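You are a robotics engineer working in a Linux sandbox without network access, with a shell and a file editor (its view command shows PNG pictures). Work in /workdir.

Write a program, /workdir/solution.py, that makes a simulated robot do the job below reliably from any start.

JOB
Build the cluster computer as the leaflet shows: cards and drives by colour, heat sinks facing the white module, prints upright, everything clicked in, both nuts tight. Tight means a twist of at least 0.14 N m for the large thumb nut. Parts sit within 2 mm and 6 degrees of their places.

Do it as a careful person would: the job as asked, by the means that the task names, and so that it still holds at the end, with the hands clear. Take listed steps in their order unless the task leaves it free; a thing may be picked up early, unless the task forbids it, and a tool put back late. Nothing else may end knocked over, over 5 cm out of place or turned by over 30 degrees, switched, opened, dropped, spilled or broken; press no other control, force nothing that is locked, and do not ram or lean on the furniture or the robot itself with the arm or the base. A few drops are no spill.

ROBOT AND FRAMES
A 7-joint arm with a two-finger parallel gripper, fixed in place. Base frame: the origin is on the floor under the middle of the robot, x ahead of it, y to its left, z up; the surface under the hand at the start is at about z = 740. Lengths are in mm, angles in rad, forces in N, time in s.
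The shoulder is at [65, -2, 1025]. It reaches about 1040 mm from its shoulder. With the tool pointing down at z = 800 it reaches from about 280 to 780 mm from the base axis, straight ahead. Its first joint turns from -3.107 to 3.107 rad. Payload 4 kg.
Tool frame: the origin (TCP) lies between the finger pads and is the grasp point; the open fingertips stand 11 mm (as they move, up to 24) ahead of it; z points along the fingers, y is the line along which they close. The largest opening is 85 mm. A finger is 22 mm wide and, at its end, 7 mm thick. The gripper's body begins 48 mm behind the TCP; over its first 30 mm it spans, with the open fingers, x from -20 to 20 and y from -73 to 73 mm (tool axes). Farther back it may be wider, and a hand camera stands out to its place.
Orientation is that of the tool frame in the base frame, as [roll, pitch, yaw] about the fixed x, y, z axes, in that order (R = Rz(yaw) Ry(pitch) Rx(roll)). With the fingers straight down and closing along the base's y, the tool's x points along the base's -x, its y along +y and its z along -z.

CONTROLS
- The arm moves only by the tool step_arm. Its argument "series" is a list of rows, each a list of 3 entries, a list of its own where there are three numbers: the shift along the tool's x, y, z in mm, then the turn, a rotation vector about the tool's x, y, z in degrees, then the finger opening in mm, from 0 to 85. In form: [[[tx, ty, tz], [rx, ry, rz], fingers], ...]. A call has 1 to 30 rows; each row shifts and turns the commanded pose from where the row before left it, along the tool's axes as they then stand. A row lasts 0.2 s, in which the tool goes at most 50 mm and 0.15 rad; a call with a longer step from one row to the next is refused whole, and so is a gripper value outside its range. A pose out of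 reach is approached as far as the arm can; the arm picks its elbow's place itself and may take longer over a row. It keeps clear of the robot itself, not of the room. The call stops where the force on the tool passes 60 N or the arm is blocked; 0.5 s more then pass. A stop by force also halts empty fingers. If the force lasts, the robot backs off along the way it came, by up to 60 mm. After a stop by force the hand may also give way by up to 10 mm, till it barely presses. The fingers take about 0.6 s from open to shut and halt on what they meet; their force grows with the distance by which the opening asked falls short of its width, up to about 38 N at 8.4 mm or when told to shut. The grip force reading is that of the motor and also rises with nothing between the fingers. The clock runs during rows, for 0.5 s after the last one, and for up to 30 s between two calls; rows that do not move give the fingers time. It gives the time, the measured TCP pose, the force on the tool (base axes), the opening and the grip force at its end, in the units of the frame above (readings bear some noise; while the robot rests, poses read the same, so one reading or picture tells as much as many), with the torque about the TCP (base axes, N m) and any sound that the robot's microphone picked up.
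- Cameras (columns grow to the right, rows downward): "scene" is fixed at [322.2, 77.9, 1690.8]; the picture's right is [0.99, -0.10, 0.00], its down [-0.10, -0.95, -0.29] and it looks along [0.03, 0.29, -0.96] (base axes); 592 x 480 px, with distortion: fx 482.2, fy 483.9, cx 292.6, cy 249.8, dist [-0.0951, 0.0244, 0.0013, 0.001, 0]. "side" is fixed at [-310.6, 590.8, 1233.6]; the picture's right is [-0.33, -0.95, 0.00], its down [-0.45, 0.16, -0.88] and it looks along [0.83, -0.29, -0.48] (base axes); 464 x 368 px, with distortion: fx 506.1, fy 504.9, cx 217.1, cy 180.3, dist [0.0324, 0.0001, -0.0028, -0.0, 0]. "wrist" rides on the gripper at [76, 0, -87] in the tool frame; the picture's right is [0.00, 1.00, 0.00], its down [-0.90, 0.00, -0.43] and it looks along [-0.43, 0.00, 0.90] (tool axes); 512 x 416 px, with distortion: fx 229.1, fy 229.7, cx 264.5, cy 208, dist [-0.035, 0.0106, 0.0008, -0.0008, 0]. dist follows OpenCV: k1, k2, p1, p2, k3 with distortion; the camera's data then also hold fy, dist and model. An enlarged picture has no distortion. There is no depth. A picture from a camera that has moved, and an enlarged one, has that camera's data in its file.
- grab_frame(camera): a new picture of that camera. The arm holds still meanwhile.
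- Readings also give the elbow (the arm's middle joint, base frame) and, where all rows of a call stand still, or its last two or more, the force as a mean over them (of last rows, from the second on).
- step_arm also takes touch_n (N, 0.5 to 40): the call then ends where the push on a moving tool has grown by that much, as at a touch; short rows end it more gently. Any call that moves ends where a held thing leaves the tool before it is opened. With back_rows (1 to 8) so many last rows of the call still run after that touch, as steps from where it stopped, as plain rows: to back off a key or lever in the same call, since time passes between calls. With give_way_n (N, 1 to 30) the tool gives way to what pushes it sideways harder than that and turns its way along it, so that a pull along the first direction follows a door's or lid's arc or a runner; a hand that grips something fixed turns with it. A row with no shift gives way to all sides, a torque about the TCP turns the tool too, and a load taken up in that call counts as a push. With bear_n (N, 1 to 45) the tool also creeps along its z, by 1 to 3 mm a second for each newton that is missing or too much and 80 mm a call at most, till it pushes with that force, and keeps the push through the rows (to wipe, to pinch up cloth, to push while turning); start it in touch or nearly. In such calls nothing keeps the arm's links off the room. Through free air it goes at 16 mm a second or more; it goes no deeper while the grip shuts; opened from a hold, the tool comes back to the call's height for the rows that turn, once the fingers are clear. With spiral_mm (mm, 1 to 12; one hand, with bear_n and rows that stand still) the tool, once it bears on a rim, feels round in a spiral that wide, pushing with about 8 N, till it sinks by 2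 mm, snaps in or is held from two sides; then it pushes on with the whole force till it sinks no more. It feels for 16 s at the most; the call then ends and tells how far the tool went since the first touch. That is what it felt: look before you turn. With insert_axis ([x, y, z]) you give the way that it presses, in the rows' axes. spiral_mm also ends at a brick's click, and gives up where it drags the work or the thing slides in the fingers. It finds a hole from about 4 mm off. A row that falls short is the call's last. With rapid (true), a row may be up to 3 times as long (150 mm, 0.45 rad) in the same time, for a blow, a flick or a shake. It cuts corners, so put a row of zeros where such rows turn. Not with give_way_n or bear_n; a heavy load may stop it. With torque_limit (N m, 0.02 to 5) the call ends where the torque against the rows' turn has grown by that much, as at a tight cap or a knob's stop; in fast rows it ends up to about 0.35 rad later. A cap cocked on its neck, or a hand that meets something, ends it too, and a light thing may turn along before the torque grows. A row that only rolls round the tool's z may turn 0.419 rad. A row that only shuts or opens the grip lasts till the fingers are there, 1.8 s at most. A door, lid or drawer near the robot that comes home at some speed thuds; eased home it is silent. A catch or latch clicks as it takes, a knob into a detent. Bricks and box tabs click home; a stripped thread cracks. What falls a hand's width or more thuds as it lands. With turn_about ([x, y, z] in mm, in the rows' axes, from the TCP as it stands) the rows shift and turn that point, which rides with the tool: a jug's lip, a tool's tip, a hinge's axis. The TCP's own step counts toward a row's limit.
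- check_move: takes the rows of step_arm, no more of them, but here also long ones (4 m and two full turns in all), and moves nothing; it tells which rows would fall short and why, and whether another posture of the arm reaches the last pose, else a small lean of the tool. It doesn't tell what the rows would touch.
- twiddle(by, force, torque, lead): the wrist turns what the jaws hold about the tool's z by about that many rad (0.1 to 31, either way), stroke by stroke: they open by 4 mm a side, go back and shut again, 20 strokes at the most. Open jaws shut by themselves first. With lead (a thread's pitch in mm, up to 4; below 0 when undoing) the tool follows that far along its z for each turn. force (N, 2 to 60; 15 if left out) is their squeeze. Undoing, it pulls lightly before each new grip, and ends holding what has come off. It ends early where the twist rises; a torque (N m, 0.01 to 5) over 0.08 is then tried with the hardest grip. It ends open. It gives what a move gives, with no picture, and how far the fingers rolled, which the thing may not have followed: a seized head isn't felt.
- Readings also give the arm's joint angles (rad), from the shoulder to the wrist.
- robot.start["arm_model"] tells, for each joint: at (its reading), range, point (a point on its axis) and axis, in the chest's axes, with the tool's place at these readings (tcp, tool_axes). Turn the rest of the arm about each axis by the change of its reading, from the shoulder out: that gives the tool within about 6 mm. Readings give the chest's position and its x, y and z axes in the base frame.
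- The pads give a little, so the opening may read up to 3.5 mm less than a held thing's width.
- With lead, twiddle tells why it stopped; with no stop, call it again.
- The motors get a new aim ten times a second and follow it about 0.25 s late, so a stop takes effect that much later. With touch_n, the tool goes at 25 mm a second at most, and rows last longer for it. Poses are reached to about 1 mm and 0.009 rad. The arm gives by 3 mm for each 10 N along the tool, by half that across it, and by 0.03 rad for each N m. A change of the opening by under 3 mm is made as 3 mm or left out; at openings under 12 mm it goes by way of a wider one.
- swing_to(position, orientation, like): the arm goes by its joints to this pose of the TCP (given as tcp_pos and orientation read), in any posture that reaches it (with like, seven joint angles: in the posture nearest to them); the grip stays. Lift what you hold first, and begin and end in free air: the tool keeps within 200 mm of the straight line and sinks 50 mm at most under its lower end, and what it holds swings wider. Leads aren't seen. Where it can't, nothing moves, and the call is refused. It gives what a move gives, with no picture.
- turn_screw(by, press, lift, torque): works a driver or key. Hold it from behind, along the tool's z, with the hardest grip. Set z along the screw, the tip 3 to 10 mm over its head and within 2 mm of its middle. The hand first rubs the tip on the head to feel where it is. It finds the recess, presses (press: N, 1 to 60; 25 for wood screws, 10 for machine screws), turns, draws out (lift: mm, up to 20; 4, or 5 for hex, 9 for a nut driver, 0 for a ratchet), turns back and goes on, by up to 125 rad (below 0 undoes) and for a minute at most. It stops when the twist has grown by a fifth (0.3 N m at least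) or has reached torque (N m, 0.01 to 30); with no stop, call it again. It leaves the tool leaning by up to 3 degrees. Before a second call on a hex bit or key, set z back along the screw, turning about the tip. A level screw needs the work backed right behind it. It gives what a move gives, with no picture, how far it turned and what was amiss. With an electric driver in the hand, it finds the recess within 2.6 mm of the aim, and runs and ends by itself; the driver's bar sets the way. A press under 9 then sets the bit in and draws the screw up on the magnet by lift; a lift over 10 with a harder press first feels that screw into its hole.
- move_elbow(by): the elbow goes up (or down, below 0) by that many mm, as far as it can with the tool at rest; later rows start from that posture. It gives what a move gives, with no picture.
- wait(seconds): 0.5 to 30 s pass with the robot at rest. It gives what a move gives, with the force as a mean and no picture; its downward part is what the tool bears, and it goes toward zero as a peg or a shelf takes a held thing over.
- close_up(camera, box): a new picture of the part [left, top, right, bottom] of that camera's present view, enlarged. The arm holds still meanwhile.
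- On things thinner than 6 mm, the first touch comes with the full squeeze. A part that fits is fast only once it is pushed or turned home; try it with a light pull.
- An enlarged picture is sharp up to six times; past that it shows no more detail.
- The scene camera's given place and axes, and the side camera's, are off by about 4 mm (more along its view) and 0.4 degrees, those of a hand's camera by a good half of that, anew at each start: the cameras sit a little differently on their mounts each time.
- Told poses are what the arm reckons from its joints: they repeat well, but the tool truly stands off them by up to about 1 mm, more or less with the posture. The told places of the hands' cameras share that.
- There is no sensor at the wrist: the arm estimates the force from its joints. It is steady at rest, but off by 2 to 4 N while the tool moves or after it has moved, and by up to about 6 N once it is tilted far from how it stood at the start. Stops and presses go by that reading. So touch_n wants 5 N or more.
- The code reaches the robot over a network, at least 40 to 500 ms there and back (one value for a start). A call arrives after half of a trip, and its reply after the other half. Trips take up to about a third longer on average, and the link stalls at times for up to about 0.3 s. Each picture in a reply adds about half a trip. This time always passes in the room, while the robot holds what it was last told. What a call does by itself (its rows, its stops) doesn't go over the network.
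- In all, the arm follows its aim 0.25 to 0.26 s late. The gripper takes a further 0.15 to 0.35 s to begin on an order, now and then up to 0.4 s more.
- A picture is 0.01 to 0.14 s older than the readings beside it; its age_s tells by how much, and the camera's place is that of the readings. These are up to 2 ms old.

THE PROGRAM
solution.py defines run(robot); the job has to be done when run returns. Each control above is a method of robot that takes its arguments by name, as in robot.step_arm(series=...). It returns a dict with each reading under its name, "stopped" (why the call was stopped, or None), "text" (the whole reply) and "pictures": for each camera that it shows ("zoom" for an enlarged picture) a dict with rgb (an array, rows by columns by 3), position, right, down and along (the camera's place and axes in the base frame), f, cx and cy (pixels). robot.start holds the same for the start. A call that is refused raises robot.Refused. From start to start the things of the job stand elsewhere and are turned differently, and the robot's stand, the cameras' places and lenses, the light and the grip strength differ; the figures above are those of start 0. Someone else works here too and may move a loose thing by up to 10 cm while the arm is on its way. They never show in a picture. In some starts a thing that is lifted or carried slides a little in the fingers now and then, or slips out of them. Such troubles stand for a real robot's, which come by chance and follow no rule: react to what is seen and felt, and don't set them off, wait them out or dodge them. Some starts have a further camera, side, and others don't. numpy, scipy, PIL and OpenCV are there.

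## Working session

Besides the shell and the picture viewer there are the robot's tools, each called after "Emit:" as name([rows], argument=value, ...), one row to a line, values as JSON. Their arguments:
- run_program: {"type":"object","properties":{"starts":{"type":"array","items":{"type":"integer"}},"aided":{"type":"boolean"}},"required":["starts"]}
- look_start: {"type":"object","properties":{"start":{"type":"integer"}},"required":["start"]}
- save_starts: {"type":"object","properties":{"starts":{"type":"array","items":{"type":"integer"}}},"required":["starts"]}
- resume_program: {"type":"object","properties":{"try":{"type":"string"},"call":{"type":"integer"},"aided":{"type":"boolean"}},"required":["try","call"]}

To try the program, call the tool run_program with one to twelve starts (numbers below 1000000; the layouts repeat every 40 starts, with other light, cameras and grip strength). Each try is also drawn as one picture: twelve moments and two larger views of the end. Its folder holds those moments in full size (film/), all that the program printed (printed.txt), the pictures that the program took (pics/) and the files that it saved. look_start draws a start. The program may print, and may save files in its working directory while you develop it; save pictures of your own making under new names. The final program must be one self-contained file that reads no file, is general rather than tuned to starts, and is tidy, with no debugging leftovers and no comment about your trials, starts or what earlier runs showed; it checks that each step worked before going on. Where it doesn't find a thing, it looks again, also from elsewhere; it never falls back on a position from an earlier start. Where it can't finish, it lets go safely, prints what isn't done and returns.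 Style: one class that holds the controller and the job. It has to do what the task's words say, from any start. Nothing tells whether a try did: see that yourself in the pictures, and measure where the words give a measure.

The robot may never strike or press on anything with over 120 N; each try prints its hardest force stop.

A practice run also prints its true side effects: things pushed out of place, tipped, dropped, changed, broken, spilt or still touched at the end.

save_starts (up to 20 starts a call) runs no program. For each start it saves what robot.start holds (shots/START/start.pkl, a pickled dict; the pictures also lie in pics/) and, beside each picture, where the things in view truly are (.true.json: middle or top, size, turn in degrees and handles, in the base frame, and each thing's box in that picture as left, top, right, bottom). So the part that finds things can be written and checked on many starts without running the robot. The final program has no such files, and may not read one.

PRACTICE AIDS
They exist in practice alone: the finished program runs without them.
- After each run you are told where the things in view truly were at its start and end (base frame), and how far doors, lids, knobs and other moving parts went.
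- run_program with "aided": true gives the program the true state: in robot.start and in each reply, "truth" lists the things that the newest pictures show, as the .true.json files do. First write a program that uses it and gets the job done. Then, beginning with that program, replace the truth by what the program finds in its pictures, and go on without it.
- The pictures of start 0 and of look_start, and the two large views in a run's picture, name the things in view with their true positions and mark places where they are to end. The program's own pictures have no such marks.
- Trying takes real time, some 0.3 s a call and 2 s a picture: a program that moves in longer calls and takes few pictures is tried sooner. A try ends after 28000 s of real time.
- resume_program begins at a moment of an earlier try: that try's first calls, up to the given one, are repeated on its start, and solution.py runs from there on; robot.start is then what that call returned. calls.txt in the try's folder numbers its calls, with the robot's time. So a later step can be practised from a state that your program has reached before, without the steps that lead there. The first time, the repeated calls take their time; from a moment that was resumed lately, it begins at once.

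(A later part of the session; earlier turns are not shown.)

```bash
cd /workdir && ls && wc -l src/*.py && cat src/a_geom.py src/b_parts.py
```

```text
pics
runs
shots
solution.py
src
start0
w
  433 src/a_geom.py
  229 src/b_parts.py
  442 src/c_find.py
  785 src/d_job.py
 1889 total
"""Builds the cluster computer of the leaflet, guided by the wrist camera."""
from functools import lru_cache
from itertools import product
from types import SimpleNamespace

import cv2
import numpy as np
from numpy.linalg import inv
from scipy.ndimage import gaussian_filter
from scipy.spatial.transform import Rotation

X, Y, Z = np.eye(3)
SIGNS = np.array(list(product((-1, 1), repeat=3)))


# ---------------------------------------------------------------- poses (4 x 4 matrices, mm)

def pose(at=(0, 0, 0), turn=(0, 0, 0)):
    """A pose from a place and a rotation vector or matrix."""
    out = np.eye(4)
    turn = np.asarray(turn, float)
    out[:3, :3] = turn if turn.ndim == 2 else cv2.Rodrigues(turn)[0]
    out[:3, 3] = at
    return out


def apply(frame, points):
    return np.asarray(points, float) @ frame[:3, :3].T + frame[:3, 3]


def offset(frame, other):
    """Shift and rotation vector that lead from one pose to another, in the axes of the first."""
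    step = inv(frame) @ other
    return np.r_[step[:3, 3], Rotation.from_matrix(step[:3, :3]).as_rotvec()]


def moved(frame, step):
    return frame @ pose(step[:3], step[3:])


def about(point, turn):
    """A turn about a point."""
    return pose(point, turn) @ pose(-np.asarray(point))


def raised(frame, height):
    return pose(height * Z) @ frame


def backed(tool, distance):
    """A tool pose drawn back, as steeply upward as the plane of the pads allows."""
    return pose(distance * unit(Z - tool[2, 1] * tool[:3, 1])) @ tool


def heading(frame):
    return np.arctan2(frame[1, 0], frame[0, 0])


def wrap(angle):
    return (angle + np.pi) % (2 * np.pi) - np.pi


def pointing_down(at, yaw, pitch=0.0):
    """A tool pose with the fingers down and the camera's side toward yaw."""
    return pose(at, yaw * Z) @ pose(turn=np.pi * X) @ pose(turn=pitch * Y)


def norm(vectors):
    return np.linalg.norm(vectors, axis=-1)


def unit(vectors):
    return vectors / np.maximum(norm(vectors), 1e-9)[..., None]


# ---------------------------------------------------------------- shapes
# An edge is an array of samples: place, the normals of its two faces, rounding, and its weight
# where it is an outline and where it is a crease.

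def edge(places, first, second, rounding=0.0, outline=1.0, crease=1.0):
    out = np.empty((len(places), 12))
    out[:, :3], out[:, 3:6], out[:, 6:9] = places, first, second
    out[:, 9:] = rounding, outline, crease
    return out


def line(start, end, first, second, rounding=0.0, outline=1.0, crease=1.0, spacing=2.0):
    start, end = np.asarray(start, float), np.asarray(end, float)
    length = norm(end - start)
    margin = min(0.8 + rounding, 0.35 * length) / length
    shares = np.linspace(margin, 1 - margin, int(np.clip(length / spacing, 2, 30)))
    return edge(start + shares[:, None] * (end - start), first, second, rounding, outline, crease)


def ring(centre, radius, face=Z, wall=1.0, rounding=0.0, crease=1.0):
    """A circle on a level face; wall is 1 round a peg and -1 in a hole."""
    angles = np.linspace(0, 2 * np.pi, int(np.clip(6 * radius, 12, 40)), endpoint=False)
    out = np.c_[np.cos(angles), np.sin(angles), 0 * angles]
    return edge(centre + radius * out, face, wall * out, rounding, 1.0, crease)


def window(centre, width, depth, weight=1.0):
    """The rim of a rectangular opening or print in a top face."""
    centre, a, b = np.asarray(centre, float), width / 2 * X, depth / 2 * Y
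    return np.vstack([line(centre + s * out - along, centre + s * out + along, Z, -s * unit(out), 0, weight, weight)
                      for out, along in ((a, b), (b, a)) for s in (-1, 1)])


def block(x, y, width, depth, bottom, top, colour=None, rounding=0.0, crease=1.0, foot=1.0, outline=1.0):
    """A box; foot weighs the edges of its underside."""
    centre, half = np.array([x, y, (bottom + top) / 2]), np.array([width, depth, top - bottom]) / 2
    edges = []
    for i, j, k in ((0, 1, 2), (0, 2, 1), (1, 2, 0)):
        for first in (-np.eye(3)[i], np.eye(3)[i]):
            for second in (-np.eye(3)[j], np.eye(3)[j]):
                middle, along = centre + (first + second) * half, np.eye(3)[k] * half
                edges.append(line(middle - along, middle + along, first, second, rounding,
                                  foot if second[2] < 0 else outline, crease))
    return SimpleNamespace(centre=centre, half=half, round=False, colour=colour, edges=np.vstack(edges),
                           rounding=rounding, corners=centre + SIGNS * half)


def peg(x, y, diameter, bottom, top, colour=None, crease=1.0, foot=1.0, outline=1.0, rounding=0.0):
    """An upright cylinder."""
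    radius = diameter / 2
    rims = [ring(np.array([x, y, top]), radius, Z, 1.0, rounding, crease),
            ring(np.array([x, y, bottom]), radius, -Z, 1.0, rounding, crease)]
    rims[0][:, 10], rims[1][:, 10] = outline, foot
    sides = []
    for first in (-X, X):
        for second in (-Y, Y):
            corner = np.array([x, y, 0]) + radius * (first + second)
            side = line(corner + bottom * Z, corner + top * Z, first, second, 0, outline, 0)
            side[:, 9] = radius
            sides.append(side)
    return SimpleNamespace(centre=np.array([x, y, (bottom + top) / 2]), round=True, colour=colour,
                           half=np.array([radius, radius, (top - bottom) / 2]), edges=np.vstack(rims + sides),
                           rounding=rounding, corners=np.vstack(rims)[:, :3])


def shape(solids, marks=()):
    """A rigid thing: its solids, and the further edges on their faces."""
    corners = np.vstack([solid.corners for solid in solids])
    middle = (corners.min(0) + corners.max(0)) / 2
    return SimpleNamespace(solids=solids, marks=list(marks), corners=corners, middle=middle,
                           radius=norm(corners - middle).max(),
                           edges=np.vstack([solid.edges for solid in solids] + list(marks)),
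                           skin=np.vstack([corners] + [skin(solid) for solid in solids]))


def joined(things):
    """Placed shapes as one; they may be turned only by half turns about the upright."""
    def carried(edges, at):
        return np.c_[apply(at, edges[:, :3]), edges[:, 3:6] @ at[:3, :3].T, edges[:, 6:9] @ at[:3, :3].T, edges[:, 9:]]

    solids = [SimpleNamespace(**{**vars(solid), 'centre': apply(at, solid.centre), 'corners': apply(at, solid.corners),
                                 'edges': carried(solid.edges, at)}) for thing, at in things for solid in thing.solids]
    return shape(solids, [carried(mark, at) for thing, at in things for mark in thing.marks])


def bounds(thing, at, margin):
    """The corners of a box round a placed shape."""
    return apply(at, thing.middle + SIGNS * (np.ptp(thing.corners, axis=0) / 2 + margin))


def skin(solid):
    """Points along a solid's edges."""
    points = solid.edges[:, :3].copy()
    if solid.round:
        points[:, :2] = solid.centre[:2] + solid.half[0] * unit(points[:, :2] - solid.centre[:2])
    return points[::2]


def hidden(points, eye, solids, own=False):
    """Which points lie behind solids as seen from the eye; own solids spare the points on their surface."""
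    ray = eye - points
    ray = np.where(abs(ray) < 1e-6, 1e-6, ray)
    out = np.zeros(len(points), bool)
    for solid in solids:
        start = points - solid.centre
        half = np.maximum(solid.half + (-0.3 - 0.45 * solid.rounding if own else 0.3), 0.05)
        low, high = (-half - start) / ray, (half - start) / ray
        enter, leave = np.minimum(low, high).max(1).clip(0), np.maximum(low, high).min(1)
        hit = enter < np.minimum(leave, 1)
        if solid.round:
            nearest = np.clip(-(start * ray)[:, :2].sum(1) / (ray[:, :2] ** 2).sum(1), enter, leave)
            hit &= norm((start + nearest[:, None] * ray)[:, :2]) < half[0]
        out |= hit
    return out


def distance(points, solids):
    """How far the nearest of the points is from the solids; below zero inside one."""
    least = np.inf
    for solid in solids:
        out = abs(points - solid.centre)
        if solid.round:
            out = np.c_[norm(out[:, :2]), out[:, 2]] - solid.half[1:]
        else:
            out = out - solid.half
        least = min(least, (norm(out.clip(0)) + out.max(1).clip(None, 0)).min(initial=np.inf))
    return least


def clearance(thing, at, others, enough=15.0):
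    """The room between a shape and other placed shapes, up to what is enough."""
    least = enough
    for other, frame in others:
        for (one, two, step) in ((other, thing, inv(at) @ frame), (thing, other, inv(frame) @ at)):
            if distance(apply(step, one.middle)[None], two.solids) > one.radius + least:
                break
            points = apply(step, one.skin)
            near = (points > two.corners.min(0) - least) & (points < two.corners.max(0) + least)
            least = min(least, distance(points[near.all(1)], two.solids))
    return least


# ---------------------------------------------------------------- the robot

SHOULDER = np.array([60.0, 0.0, 1025.0])
UPPER_ARM, FOREARM, HAND = 420.7, 314.5, 309.5
REACH = 726.0
CAMERA_MOUNT = np.array([76.0, 0.0, -87.0])


def finger_reach(gap):
    """How far the fingertips stand ahead of the TCP at an opening."""
    return np.sqrt(57.5 ** 2 - (gap / 2 - 5.6) ** 2) - 33.3


@lru_cache(None)
def hand_shape(gap, whole=True):
    """The gripper in the tool frame, with or without the wrist and its cameras."""
    tip = finger_reach(gap)
    solids = [block(0, 0, 74, 76, -100, -65)]
    for side in (-1, 1):
        solids += [block(0, side * (gap / 2 + 3.75), 22, 7.5, tip - 38, tip - 3),
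                   block(0, side * (gap / 2 + 3.75), 17, 7.5, tip - 3, tip),
                   block(0, side * (gap / 2 + 7), 14, 14, tip - 38, tip - 9),
                   block(0, side * (gap / 2 + 12), 28, 22, tip - 60, tip - 38),
                   block(0, side * (gap / 4 + 41), 22, gap / 2 + 22, -96, tip - 56)]
        for share in (0.2, 0.5, 0.8):
            y, z = 13 + share * (gap / 2 - 5.6), -84 + share * (tip + 33)
            solids.append(block(0, side * y, 39, 9 + gap / 10, z - 11, z + 13))
    if whole:
        solids += [block(66, 0, 48, 28, -102, -73), block(-47, 0, 20, 40, -112, -74),
                   block(48, 0, 60, 92, -170, -122), peg(0, 0, 84, -HAND, -78)]
    return shape(solids)


def bearing(point):
    """The direction in which a point lies from the shoulder."""
    return np.arctan2(point[1] - SHOULDER[1], point[0] - SHOULDER[0])


def posture(tool):
    """A tool pose as the wrist's bearing and radius, the TCP's height, the lean and the twist of the hand."""
    wrist = apply(tool, -HAND * Z)
    turned = pose(turn=-bearing(wrist) * Z) @ tool
    tip = unit(np.cross(-Z, turned[:3, 2])) * lean(tool)
    return np.array([bearing(wrist), norm((wrist - SHOULDER)[:2]), tool[2, 3], tip[0], tip[1],
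                     heading(pose(turn=-tip) @ turned)])


def from_posture(values):
    direction, radius, height, tip_x, tip_y, twist = values
    tool = pose(turn=direction * Z) @ pose(turn=(tip_x, tip_y, 0)) @ pointing_down((0, 0, 0), twist)
    tool[:3, 3] = apply(pose(SHOULDER, direction * Z), radius * X) + HAND * tool[:3, 2]
    tool[2, 3] = height
    return tool


def lean(tool):
    return np.arccos(np.clip(-tool[2, 2], -1, 1))


def in_reach(tool, twist=2.8):
    """Whether the arm, with its elbow up, can take this pose."""
    if tool[2, 2] > -0.4:
        return False
    wrist = apply(tool, -HAND * Z) - SHOULDER
    span = norm(wrist)
    if not 250 < span < REACH or norm(wrist[:2]) < 200 or abs(posture(tool)[5]) > twist:
        return False
    bend = np.arccos((FOREARM ** 2 + span ** 2 - UPPER_ARM ** 2) / (2 * FOREARM * span))
    slope = np.arcsin(wrist[2] / span) - bend
    forearm = np.r_[np.cos(slope) * unit(wrist[:2]), np.sin(slope)]
    return forearm @ tool[:3, 2] > np.cos(1.95)


def drawn_in(tool):
    """The pose, brought toward the shoulder as far as the arm's length demands."""
    values = posture(tool)
    rise = apply(tool, -HAND * Z)[2] - SHOULDER[2]
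    values[1] = min(values[1], np.sqrt((REACH - 2) ** 2 - rise ** 2))
    return from_posture(values)


def leaned(tool, point, spare=2.0):
    """The pose, tipped outward about a point as far as the arm's length demands."""
    axis = unit(np.cross(point - SHOULDER, Z))
    for angle in np.radians(np.arange(0, 50)):
        tipped = about(point, angle * axis) @ tool
        if norm(apply(tipped, -HAND * Z) - SHOULDER) < REACH - spare:
            break
    return tipped


def path(start, goal, stride, twist=0.0):
    """Poses that lead from one tool pose to another, swinging round the shoulder and within the wrist's turn.

    twist tells roughly how the wrist is wound at the start.
    """
    first, last = posture(start), posture(goal)
    first[5] = twist + wrap(first[5] - twist)
    swing = abs(last - first)
    count = max(1, int(np.ceil(max(norm(goal[:3, 3] - start[:3, 3]) / stride,
                                   (abs((last - first)[[0, 5]].sum()) + norm(swing[3:5])) / 0.14))))
    while True:
        poses = [from_posture(first + share * (last - first)) for share in np.linspace(0, 1, count + 1)]
        steps = np.array([offset(a, b) for a, b in zip(poses, poses[1:])])
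        if norm(steps[:, :3]).max() < 49 and norm(steps[:, 3:]).max() < 0.148:
            return poses[1:]
        count += 1


# ---------------------------------------------------------------- fitting shapes to pictures

def project(view, points):
    local = apply(inv(view.camera), points)
    return view.centre + view.f * local[..., :2] / np.maximum(local[..., 2:], 1.0)


def sample(image, pixels):
    """The image's values at an array of pixels, n by m by 2."""
    pixels = pixels.astype(np.float32)
    return cv2.remap(image, pixels[..., 0], pixels[..., 1], cv2.INTER_LINEAR, borderMode=cv2.BORDER_REPLICATE)


def in_sight(points, at, view, others):
    """The numbers of those points, given in a frame, that the picture shows past other placed shapes."""
    pixel = project(view, apply(at, points))
    keep = np.flatnonzero(((pixel > 4) & (pixel < np.array(view.image.shape[1::-1]) - 5)).all(1))
    for other, frame in list(others) + view.cover:
        there, eye = apply(inv(frame) @ at, points[keep]), apply(inv(frame), view.camera[:3, 3])
        near = np.flatnonzero(norm(np.cross(other.middle - eye, unit(there - eye))) < other.radius + 1)
        if len(near):
            keep = np.delete(keep, near[hidden(there[near], eye, other.solids)])
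    return keep


def edges_in_view(thing, at, view, others=()):
    """The visible samples of a shape's edges: places and directions in its frame, weights, and their numbers."""
    eye = apply(inv(at), view.camera[:3, 3])
    place, first, second = thing.edges[:, :3], thing.edges[:, 3:6], thing.edges[:, 6:9]
< truncated lines 370-405 >
...ber=number)


def edge_errors(found, at, width):
    """Each sample's distance (mm) to the step that it most likely belongs to, and the trust in that."""
    shift = ((project(found.view, apply(at, found.place)) - found.pixel) * found.across).sum(1)
    error = (found.where - shift[:, None]) / found.scale[:, None]
    width = np.maximum(width, 0.8 / found.scale)[:, None]
    likely = found.strength * np.exp(-0.5 * (error / width) ** 2)
    total = likely.sum(1)
    return (likely * error).sum(1) / (total + 1e-9), found.weight * total / (total + 0.15)


def edge_slopes(found, at, frame):
    """How each sample moves across its edge (mm) with a small shift and turn in the axes of a frame."""
    local = apply(inv(found.view.camera) @ at, found.place)
    push = np.c_[found.across, -(found.across * local[:, :2]).sum(1) / local[:, 2]]
    push = push @ (inv(found.view.camera) @ frame)[:3, :3]
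    return np.c_[push, np.cross(apply(inv(frame) @ at, found.place), push)]


def fit(thing, at, views, others, spread, frame=None, widths=(2.0, 1.0, 0.5, 0.3)):
    """Brings a shape's edges onto those of the pictures, and tells what share of them is seen there.

    spread is how far the pose may be off: shifts and turns in the axes of frame, or of the shape itself.
    """
    frame = at if frame is None else frame
    rest, step, stiffness = inv(frame) @ at, np.zeros(6), np.diag(np.asarray(spread, float) ** -2)
    for width in widths:
        searches = [edge_search(thing, at, view, others, 3 * width) for view in views]
        searches = [found for found in searches if found]
        for _ in range(4):
            normal, pull, seen, expected = stiffness.copy(), -stiffness @ step, 0.0, 0.0
            for found in searches:
                error, trust = edge_errors(found, at, width)
                slopes = edge_slopes(found, at, frame @ pose(step[:3]))
                weighted = slopes.T * trust * 0.05 / width / widths[-1]
                normal += weighted @ slopes
                pull += weighted @ error
                seen, expected = seen + trust.sum(), expected + found.weight.sum()
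            step += np.linalg.solve(normal, pull)
            at = moved(frame, step) @ rest
    return SimpleNamespace(at=at, step=step, support=seen / (expected + 5), seen=seen)


# ---------------------------------------------------------------- the kit
# The chassis frame lies on the table midway between the two rods, with y toward the fan's pocket.
# A part's frame lies in the middle of its underside, with the axes that it has once it is built in.

SLOTS = {'blue': 39, 'green': 13, 'yellow': -13, 'red': -39}
LEAFLET_WIDTH = 420.0
FIN_PITCH = 3.75
STANDOFFS = ((-74, -23), (-74, 23), (74, -23), (58, 23))


def chassis_shape():
    solids = [block(0, 10, 204, 120, 4, 10, 'navy', rounding=0.8, crease=0.5, foot=0.3),
              block(0, 56, 57, 26.6, 10, 21, 'black', crease=0.3)]
    for side in (-1, 1):
        solids += [peg(side * 90, 0, 4.5, 10, 86, crease=0), peg(side * 90, 0, 5, 86, 98, None, 0, 0, rounding=1.2)]
        solids += [peg(side * 26, y, 3.8, 10, 23, crease=0, rounding=1) for y in (-36, 36)]
    for x, y in STANDOFFS:
        solids += [peg(x, y, 6.6, 10, 16), peg(x, y, 2.7, 16, 22, crease=0, rounding=1.2)]
    return shape(solids, [window((35.9, -45.5, 10), 48.6, 3.3), window((0, 56, 21), 53, 23, 0.5)])


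def backplane_shape():
    solids = [block(0, 0, 160, 56, 0, 1.6, 'board', crease=0.3, foot=0.5)]
    marks = [ring(np.array([x, y, 1.6]), 1.6, Z, -1) for x, y in STANDOFFS]
    for colour, x in SLOTS.items():
        solids.append(block(x, 0, 9, 46, 1.6, 13, colour, crease=0.5))
        marks.append(window((x, 0, 13), 4, 42.5, 0.5))
    for colour, x in (('orange', -66), ('white', 66)):
        solids.append(block(x, 0, 19, 31, 1.6, 8, colour, crease=0.5))
        marks.append(window((x, 0, 8), 16, 28, 0.5))
    return shape(solids, marks)


def module_shape(colour):
    return shape([block(0, 0, 22, 34, 6, 28, colour, rounding=0.8, crease=0.6),
                  block(0, 0, 14, 26, 0, 6, 'dark', crease=0, foot=0.3, outline=0.3)])


def guide_shape():
    marks = [ring(x * X, 2.2, -Z, -1) for x in (-26, 26)]
    for x in SLOTS.values():
        marks.append(line((x - 3.2, 1.5, 41), (x + 3.2, 1.5, 41), Z, Y))
        for side in (-1, 1):
            marks += [line((x + side * 3.2, 6, 41), (x + side * 3.2, 1.5, 41), Z, -side * X),
                      line((x + side * 1.3, 6, 0), (x + side * 1.3, 6, 38), Y, -side * X, 0, 0.5, 0.5, spacing=4)]
    return shape([block(0, 0, 108, 12, 0, 41, 'white', crease=0.7, foot=0.5)], marks)


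def fan_shape():
    body = block(0, 0, 50, 20, 0, 50, 'sooty', crease=0.1, foot=0.6)
    along_y = (body.edges[:, 4] == 0) & (body.edges[:, 7] == 0)
    body.edges[along_y, 9], body.edges[along_y, 11], body.rounding = 4.0, 0.0, 4.0
    angles = (np.arange(24) + 0.5) * np.pi / 12
    out = np.outer(np.cos(angles), X) + np.outer(np.sin(angles), Z)
    grille = [edge(25 * Z + 10.2 * face + radius * out, unit(face + 0.2 * out), unit(face - 0.2 * out), 0, 0, 0.7)
              for face in (Y, -Y) for radius in (11.4, 12.6, 17.4, 18.6)]
    return shape([body, block(0, 0, 14, 20.4, 18, 32, 'brown', crease=0, foot=0, outline=0)], grille)


def card_shape(colour):
    return shape([block(0, 0, 12, 44, 60, 76, colour, rounding=1.5, crease=0.3),
                  block(0, 0, 1.6, 64, 9.5, 60, 'black', crease=0),
                  block(0, 0, 1.6, 40, 0, 9.5, crease=0),
                  block(5.4, 0, 9.2, 34, 17, 47, crease=0.3, foot=0.3, outline=0.3)],
                 [window((0, 0, 76), 4.5, 10)])


def pillar_shape():
    return shape([peg(0, 0, 12, 0, 74, 'grey', foot=0.4)], [ring(72.8 * Z, 2.8, Z, -1), ring(1.2 * Z, 2.8, -Z, -1)])


def plate_shape():
    marks = [window((x, 0, 4), 15, 47) for x in SLOTS.values()]
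    marks += [ring(np.array([x, 0, 4]), 2.75, Z, -1) for x in (-90, 90)]
    return shape([block(0, 0, 202, 58, 0, 4, 'black', crease=0.2)], marks)


def nut_shape():
    return shape([peg(0, 0, 20, 2.2, 11.9, 'gold', rounding=0.8), peg(0, 0, 12, 0, 2.2)],
                 [ring(11.9 * Z, 2.87, Z, -1), ring(0 * Z, 2.87, -Z, -1)])


def drive_shape(colour):
    return shape([block(0, 0, 8, 17, 7, 31, colour, rounding=1.5, crease=0.1),
                  block(0, 0, 8, 17, 31, 35, rounding=1.5, crease=0.3),
                  block(0, 0, 2, 8, 0, 7, crease=0, foot=0.3, outline=0.3)])


def leaflet_shape(depth, margin=0.0):
    """A leaflet with its foot along x and its print toward z, and so much of the room behind it."""
    return shape([block(0, 148.5, LEAFLET_WIDTH + 2 * margin, 297 + margin, -depth, margin, 'white', crease=0, foot=0)])


def holds(width, tips, slides=(0,), shifts=(0,), pitches=(0, 10, 20, 30, 45, 60), rolls=(), yaw=0.0, cost=0.0):
    """Ways to take a standing part across a width, with the fingertips at the height tips.

    slides move the hand along its pads, and shifts along the line on which they close.
    tool is the hand's pose in the part's frame once it holds. grip is its pose as it closes: it may be rolled
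    aside, and the part then tips into line with the fingers.
    """
    def both_ways(values):
        return sorted({*values, *(-value for value in values)})

    ways = []
    for side, slide, shift, pitch, roll in product((0, np.pi), *map(both_ways, (slides, shifts, pitches, (0, *rolls)))):
        tool = (pose(turn=(yaw + side) * Z) @ pointing_down((slide, shift, tips), 0, np.radians(pitch))
                @ pose(-finger_reach(width) * Z))
        ways.append(SimpleNamespace(tool=tool, grip=tool @ about(15 * Z, np.radians(roll) * X), rolled=bool(roll),
                                    width=width, gap=width + (10 if width > 10 else 8) + abs(roll) / 2,
                                    cost=cost + abs(pitch) / 30 + np.hypot(slide, shift) / 40 + bool(roll) + abs(roll) / 10))
    return ways


def pinches(width, points, closing=Y, pitches=range(0, 360, 15), cost=0.0):
    """Ways to take a part from any side, with one of the given points between the pads.

    The point lies deep between them, at their end, or, for a part that lies low, in one of their corners.
    """
    bites = ((0, 10, 0.0), (0, 3, 0.5), (5.5, 6.5, 0.3), (-5.5, 6.5, 0.3), (5.5, 4, 0.6), (-5.5, 4, 0.6),
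             (7, 2.5, 1.0), (-7, 2.5, 1.0))
    ways = []
    for point, side, pitch, (aside, depth, risk) in product(points, (0, np.pi), pitches, bites):
        tool = (pose(point, np.pi / 2 * np.cross(Y, closing)) @ pointing_down((0, 0, 0), side, np.radians(pitch))
                @ pose((aside, 0, depth - finger_reach(width))))
        ways.append(SimpleNamespace(tool=tool, grip=tool, rolled=False, width=width, gap=width + 10, cost=cost + risk))
    return ways


def model(name, body, key, stand=0.0, turns=1, flips=(), shade=None, vivid=0.6):
    """What there is to know for finding a thing.

    key is the patch of colour that it is searched by, and stand its height over the table where it is laid
    out. It is the same in so many turns about the upright, and after the flips about its middle. shade lists
    points that look darker than those half a turn away, and vivid is the share of its colours that shows
    even from afar. at is its pose where that is known. hint is a place where it may be, as long as its pose
    is unknown or in doubt, and upset tells that it may no longer stand as it was laid out.
    """
    return SimpleNamespace(name=name, kind=name.split()[-1], shape=body, key=key, stand=stand, turns=turns,
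                           flips=flips, shade=shade, vivid=vivid, at=None, hint=None, upset=False, decoys=[])


def kit():
    """The parts in the leaflet's order.

    entry is the height over its seat where a part meets the first rim, and snug the height down to which a
    light push takes it once it has found its way in. snap is the push (N) that clicks it home from there.
    It is built in with one of its holds; the spare ones only serve to set it down with one of its ups upward.
    The cards go in from the white module on, which leaves room for a hand that took one up off its heat sink.
    """
    parts, slants = [], (*range(-60, -25, 5), *range(30, 65, 5))

    def add(part, seat, entry, snug, ways, spare=(), ups=(), snap=0, turned=False):
        vars(part).update(seat=pose(seat, np.pi * turned * Z), entry=entry, snug=snug, holds=ways, spare=list(spare),
                          ups=ups, snap=snap, seated=False, done=False)
        parts.append(part)

    body = backplane_shape()
    by_sockets = [way for pitch in (0, 10, 20, 30)
                  for way in holds(9, 3.5 + pitch / 8, shifts=(13, 39), pitches=(pitch,), yaw=np.pi / 2)
                  + holds(46, 3.5 + pitch / 8, (0, 26), pitches=(pitch,), cost=0.6)]
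    add(model('backplane', body, body.solids[3], 11), (0, 0, 15.5), 7, 4, by_sockets, snap=32)

    text = np.array([(x, -9.5 + step * (-1) ** row, 28) for row, x in enumerate((-7.5, -6.5, -5.5, -4.5, 4.5, 5.5, 6.5, 7.5))
                     for step in np.arange(-4.5, 4.6, 0.75)])
    for colour, x in (('white', 67), ('orange', -67)):
        add(model(f'{colour} module', module_shape(colour), block(0, 0, 22, 34, 27, 28, colour), shade=text),
            (x, 0, 17.7), 6, 7.5, holds(34, 12, rolls=(8, 16)) + holds(22, 12, yaw=np.pi / 2, cost=1.0),
            pinches(34, [17 * Z]) + pinches(22, [17 * Z], X), (Z, X, -X, Y, -Y), snap=21)

    notches = np.array([(x + step, 4, 41) for x in SLOTS.values() for step in (-2, -1, 0, 1, 2)])
    for y in (36, -36):
        add(model('guide', guide_shape(), block(0, 0, 108, 12, 35, 41, 'white'), shade=notches),
            (0, y, 9.4), 13, 1.8, holds(12, 24, (0, 18, 36), rolls=(8, 16, 25, 35)),
            pinches(12, [(x, 0, 24) for x in (-38, 38)]) + pinches(41, [(x, 0, 20.5) for x in (-38, 0, 38)], Z),
            (Z, X, -X, Y, -Y), turned=y > 0)

    add(model('fan', fan_shape(), block(0, 0, 48, 20, 44, 50, 'black'), 0, 2, np.pi / 2 * np.outer((-1, 1, 2), Y)),
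        (0, 56, 9), 30, 1.8, holds(50, 28, rolls=(6, 12), yaw=np.pi / 2) + holds(20, 42, rolls=(8, 16), cost=3.0),
        pinches(50, [36 * Z], X) + pinches(50, [25 * Z], Z), (Z, Y, -Y))

    plain_side = np.array([(x, y, 47.5) for x in (-7, -8, -9) for y in range(-14, 15, 4)])
    for colour, x in SLOTS.items():
        body = card_shape(colour)
        add(model(f'{colour} card', body, body.solids[0], 4, shade=plain_side, vivid=0.5), (x, 0, 20.5), 21, 9,
            holds(44, 61.5, rolls=(3,)) + pinches(44, [69 * Z], Y, slants, 2.0)
            + holds(44, 70, (0, 1), pitches=(35, 40), cost=2.0),
            pinches(44, [70 * Z, 64 * Z]) + pinches(12, [69 * Z], X) + pinches(64, np.outer((18, 35, 52), Z), cost=0.5),
            (unit(X + 0.087 * Z), unit(-X - 0.11 * Z)), snap=21)

    for x in (-90, 90):
        add(model('pillar', pillar_shape(), peg(0, 0, 5.6, 73, 74, 'black'), 8, 12, [np.pi * X]), (x, 0, 9.2), 89, 1.8,
            holds(12, 54), pinches(12, [60 * Z, 37 * Z, 14 * Z]), (Z, X))

    body = plate_shape()
    add(model('plate', body, body.solids[0], 12, 2, [np.pi * X]), (0, 0, 83.3), 15, 4,
        holds(58, -5, (0, 26, 60), pitches=(0, 10, 20)) + holds(58, 0.7, (0, 26, 60), pitches=(0,), cost=2.0))

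    for x in (-90, 90):
        body = nut_shape()
        add(model('nut', body, body.solids[0], 0, 12), (x, 0, 87.3), 11, 7.5,
            holds(20, 2.5, pitches=(0,)) + holds(20, 5.5, pitches=(10, 20, 30), cost=1.0)
            + holds(20, 3.5, (4, 8), pitches=(0, 10), cost=1.5) + pinches(20, [7 * Z], Y, slants, 2.0),
            pinches(20, [7 * Z]) + pinches(20, [7 * Z], X) + pinches(12, [6 * Z], Z, cost=1.0), (Z, X, -Z))

    for colour, x in SLOTS.items():
        add(model(f'{colour} drive', drive_shape(colour), block(0, 0, 8, 17, 34, 35, 'silver'), 5, 2, vivid=0.35),
            (x, 0, 89), 8, 8,
            holds(17, 20, rolls=(3,)) + pinches(17, [23 * Z], Y, slants, 2.0) + pinches(8, [23 * Z], X, slants, 2.0),
            pinches(17, np.outer((11, 21, 31), Z)) + pinches(8, [21 * Z], X) + pinches(35, [17.5 * Z], Z, cost=0.5),
            (X, Y), snap=17)
    return parts


def righted(part, at):
    """Of the poses in which a part is the same, the most upright one; a round one gets its y level."""
    upward = Z + 0.2 * unit(SHOULDER - at[:3, 3])
    at = max((at @ about(part.shape.middle, flip) for flip in [0 * Z, *part.flips]), key=lambda at: at[:3, 2] @ upward)
    if part.turns > 2 and at[2, 2] < 0.99:
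        at = at @ pose(turn=np.arctan2(at[2, 1], at[2, 0]) * Z)
    return at


def resting(part, at, up, table):
    """The pose next to a given one in which a part rests on the table with one of its directions upward."""
    axis = np.cross(at[:3, :3] @ up, Z)
    at = about(apply(at, part.shape.middle), unit(axis) * np.arctan2(norm(axis), at[2, :3] @ up)) @ at
    return raised(at, table - apply(at, part.shape.corners)[:, 2].min())
```

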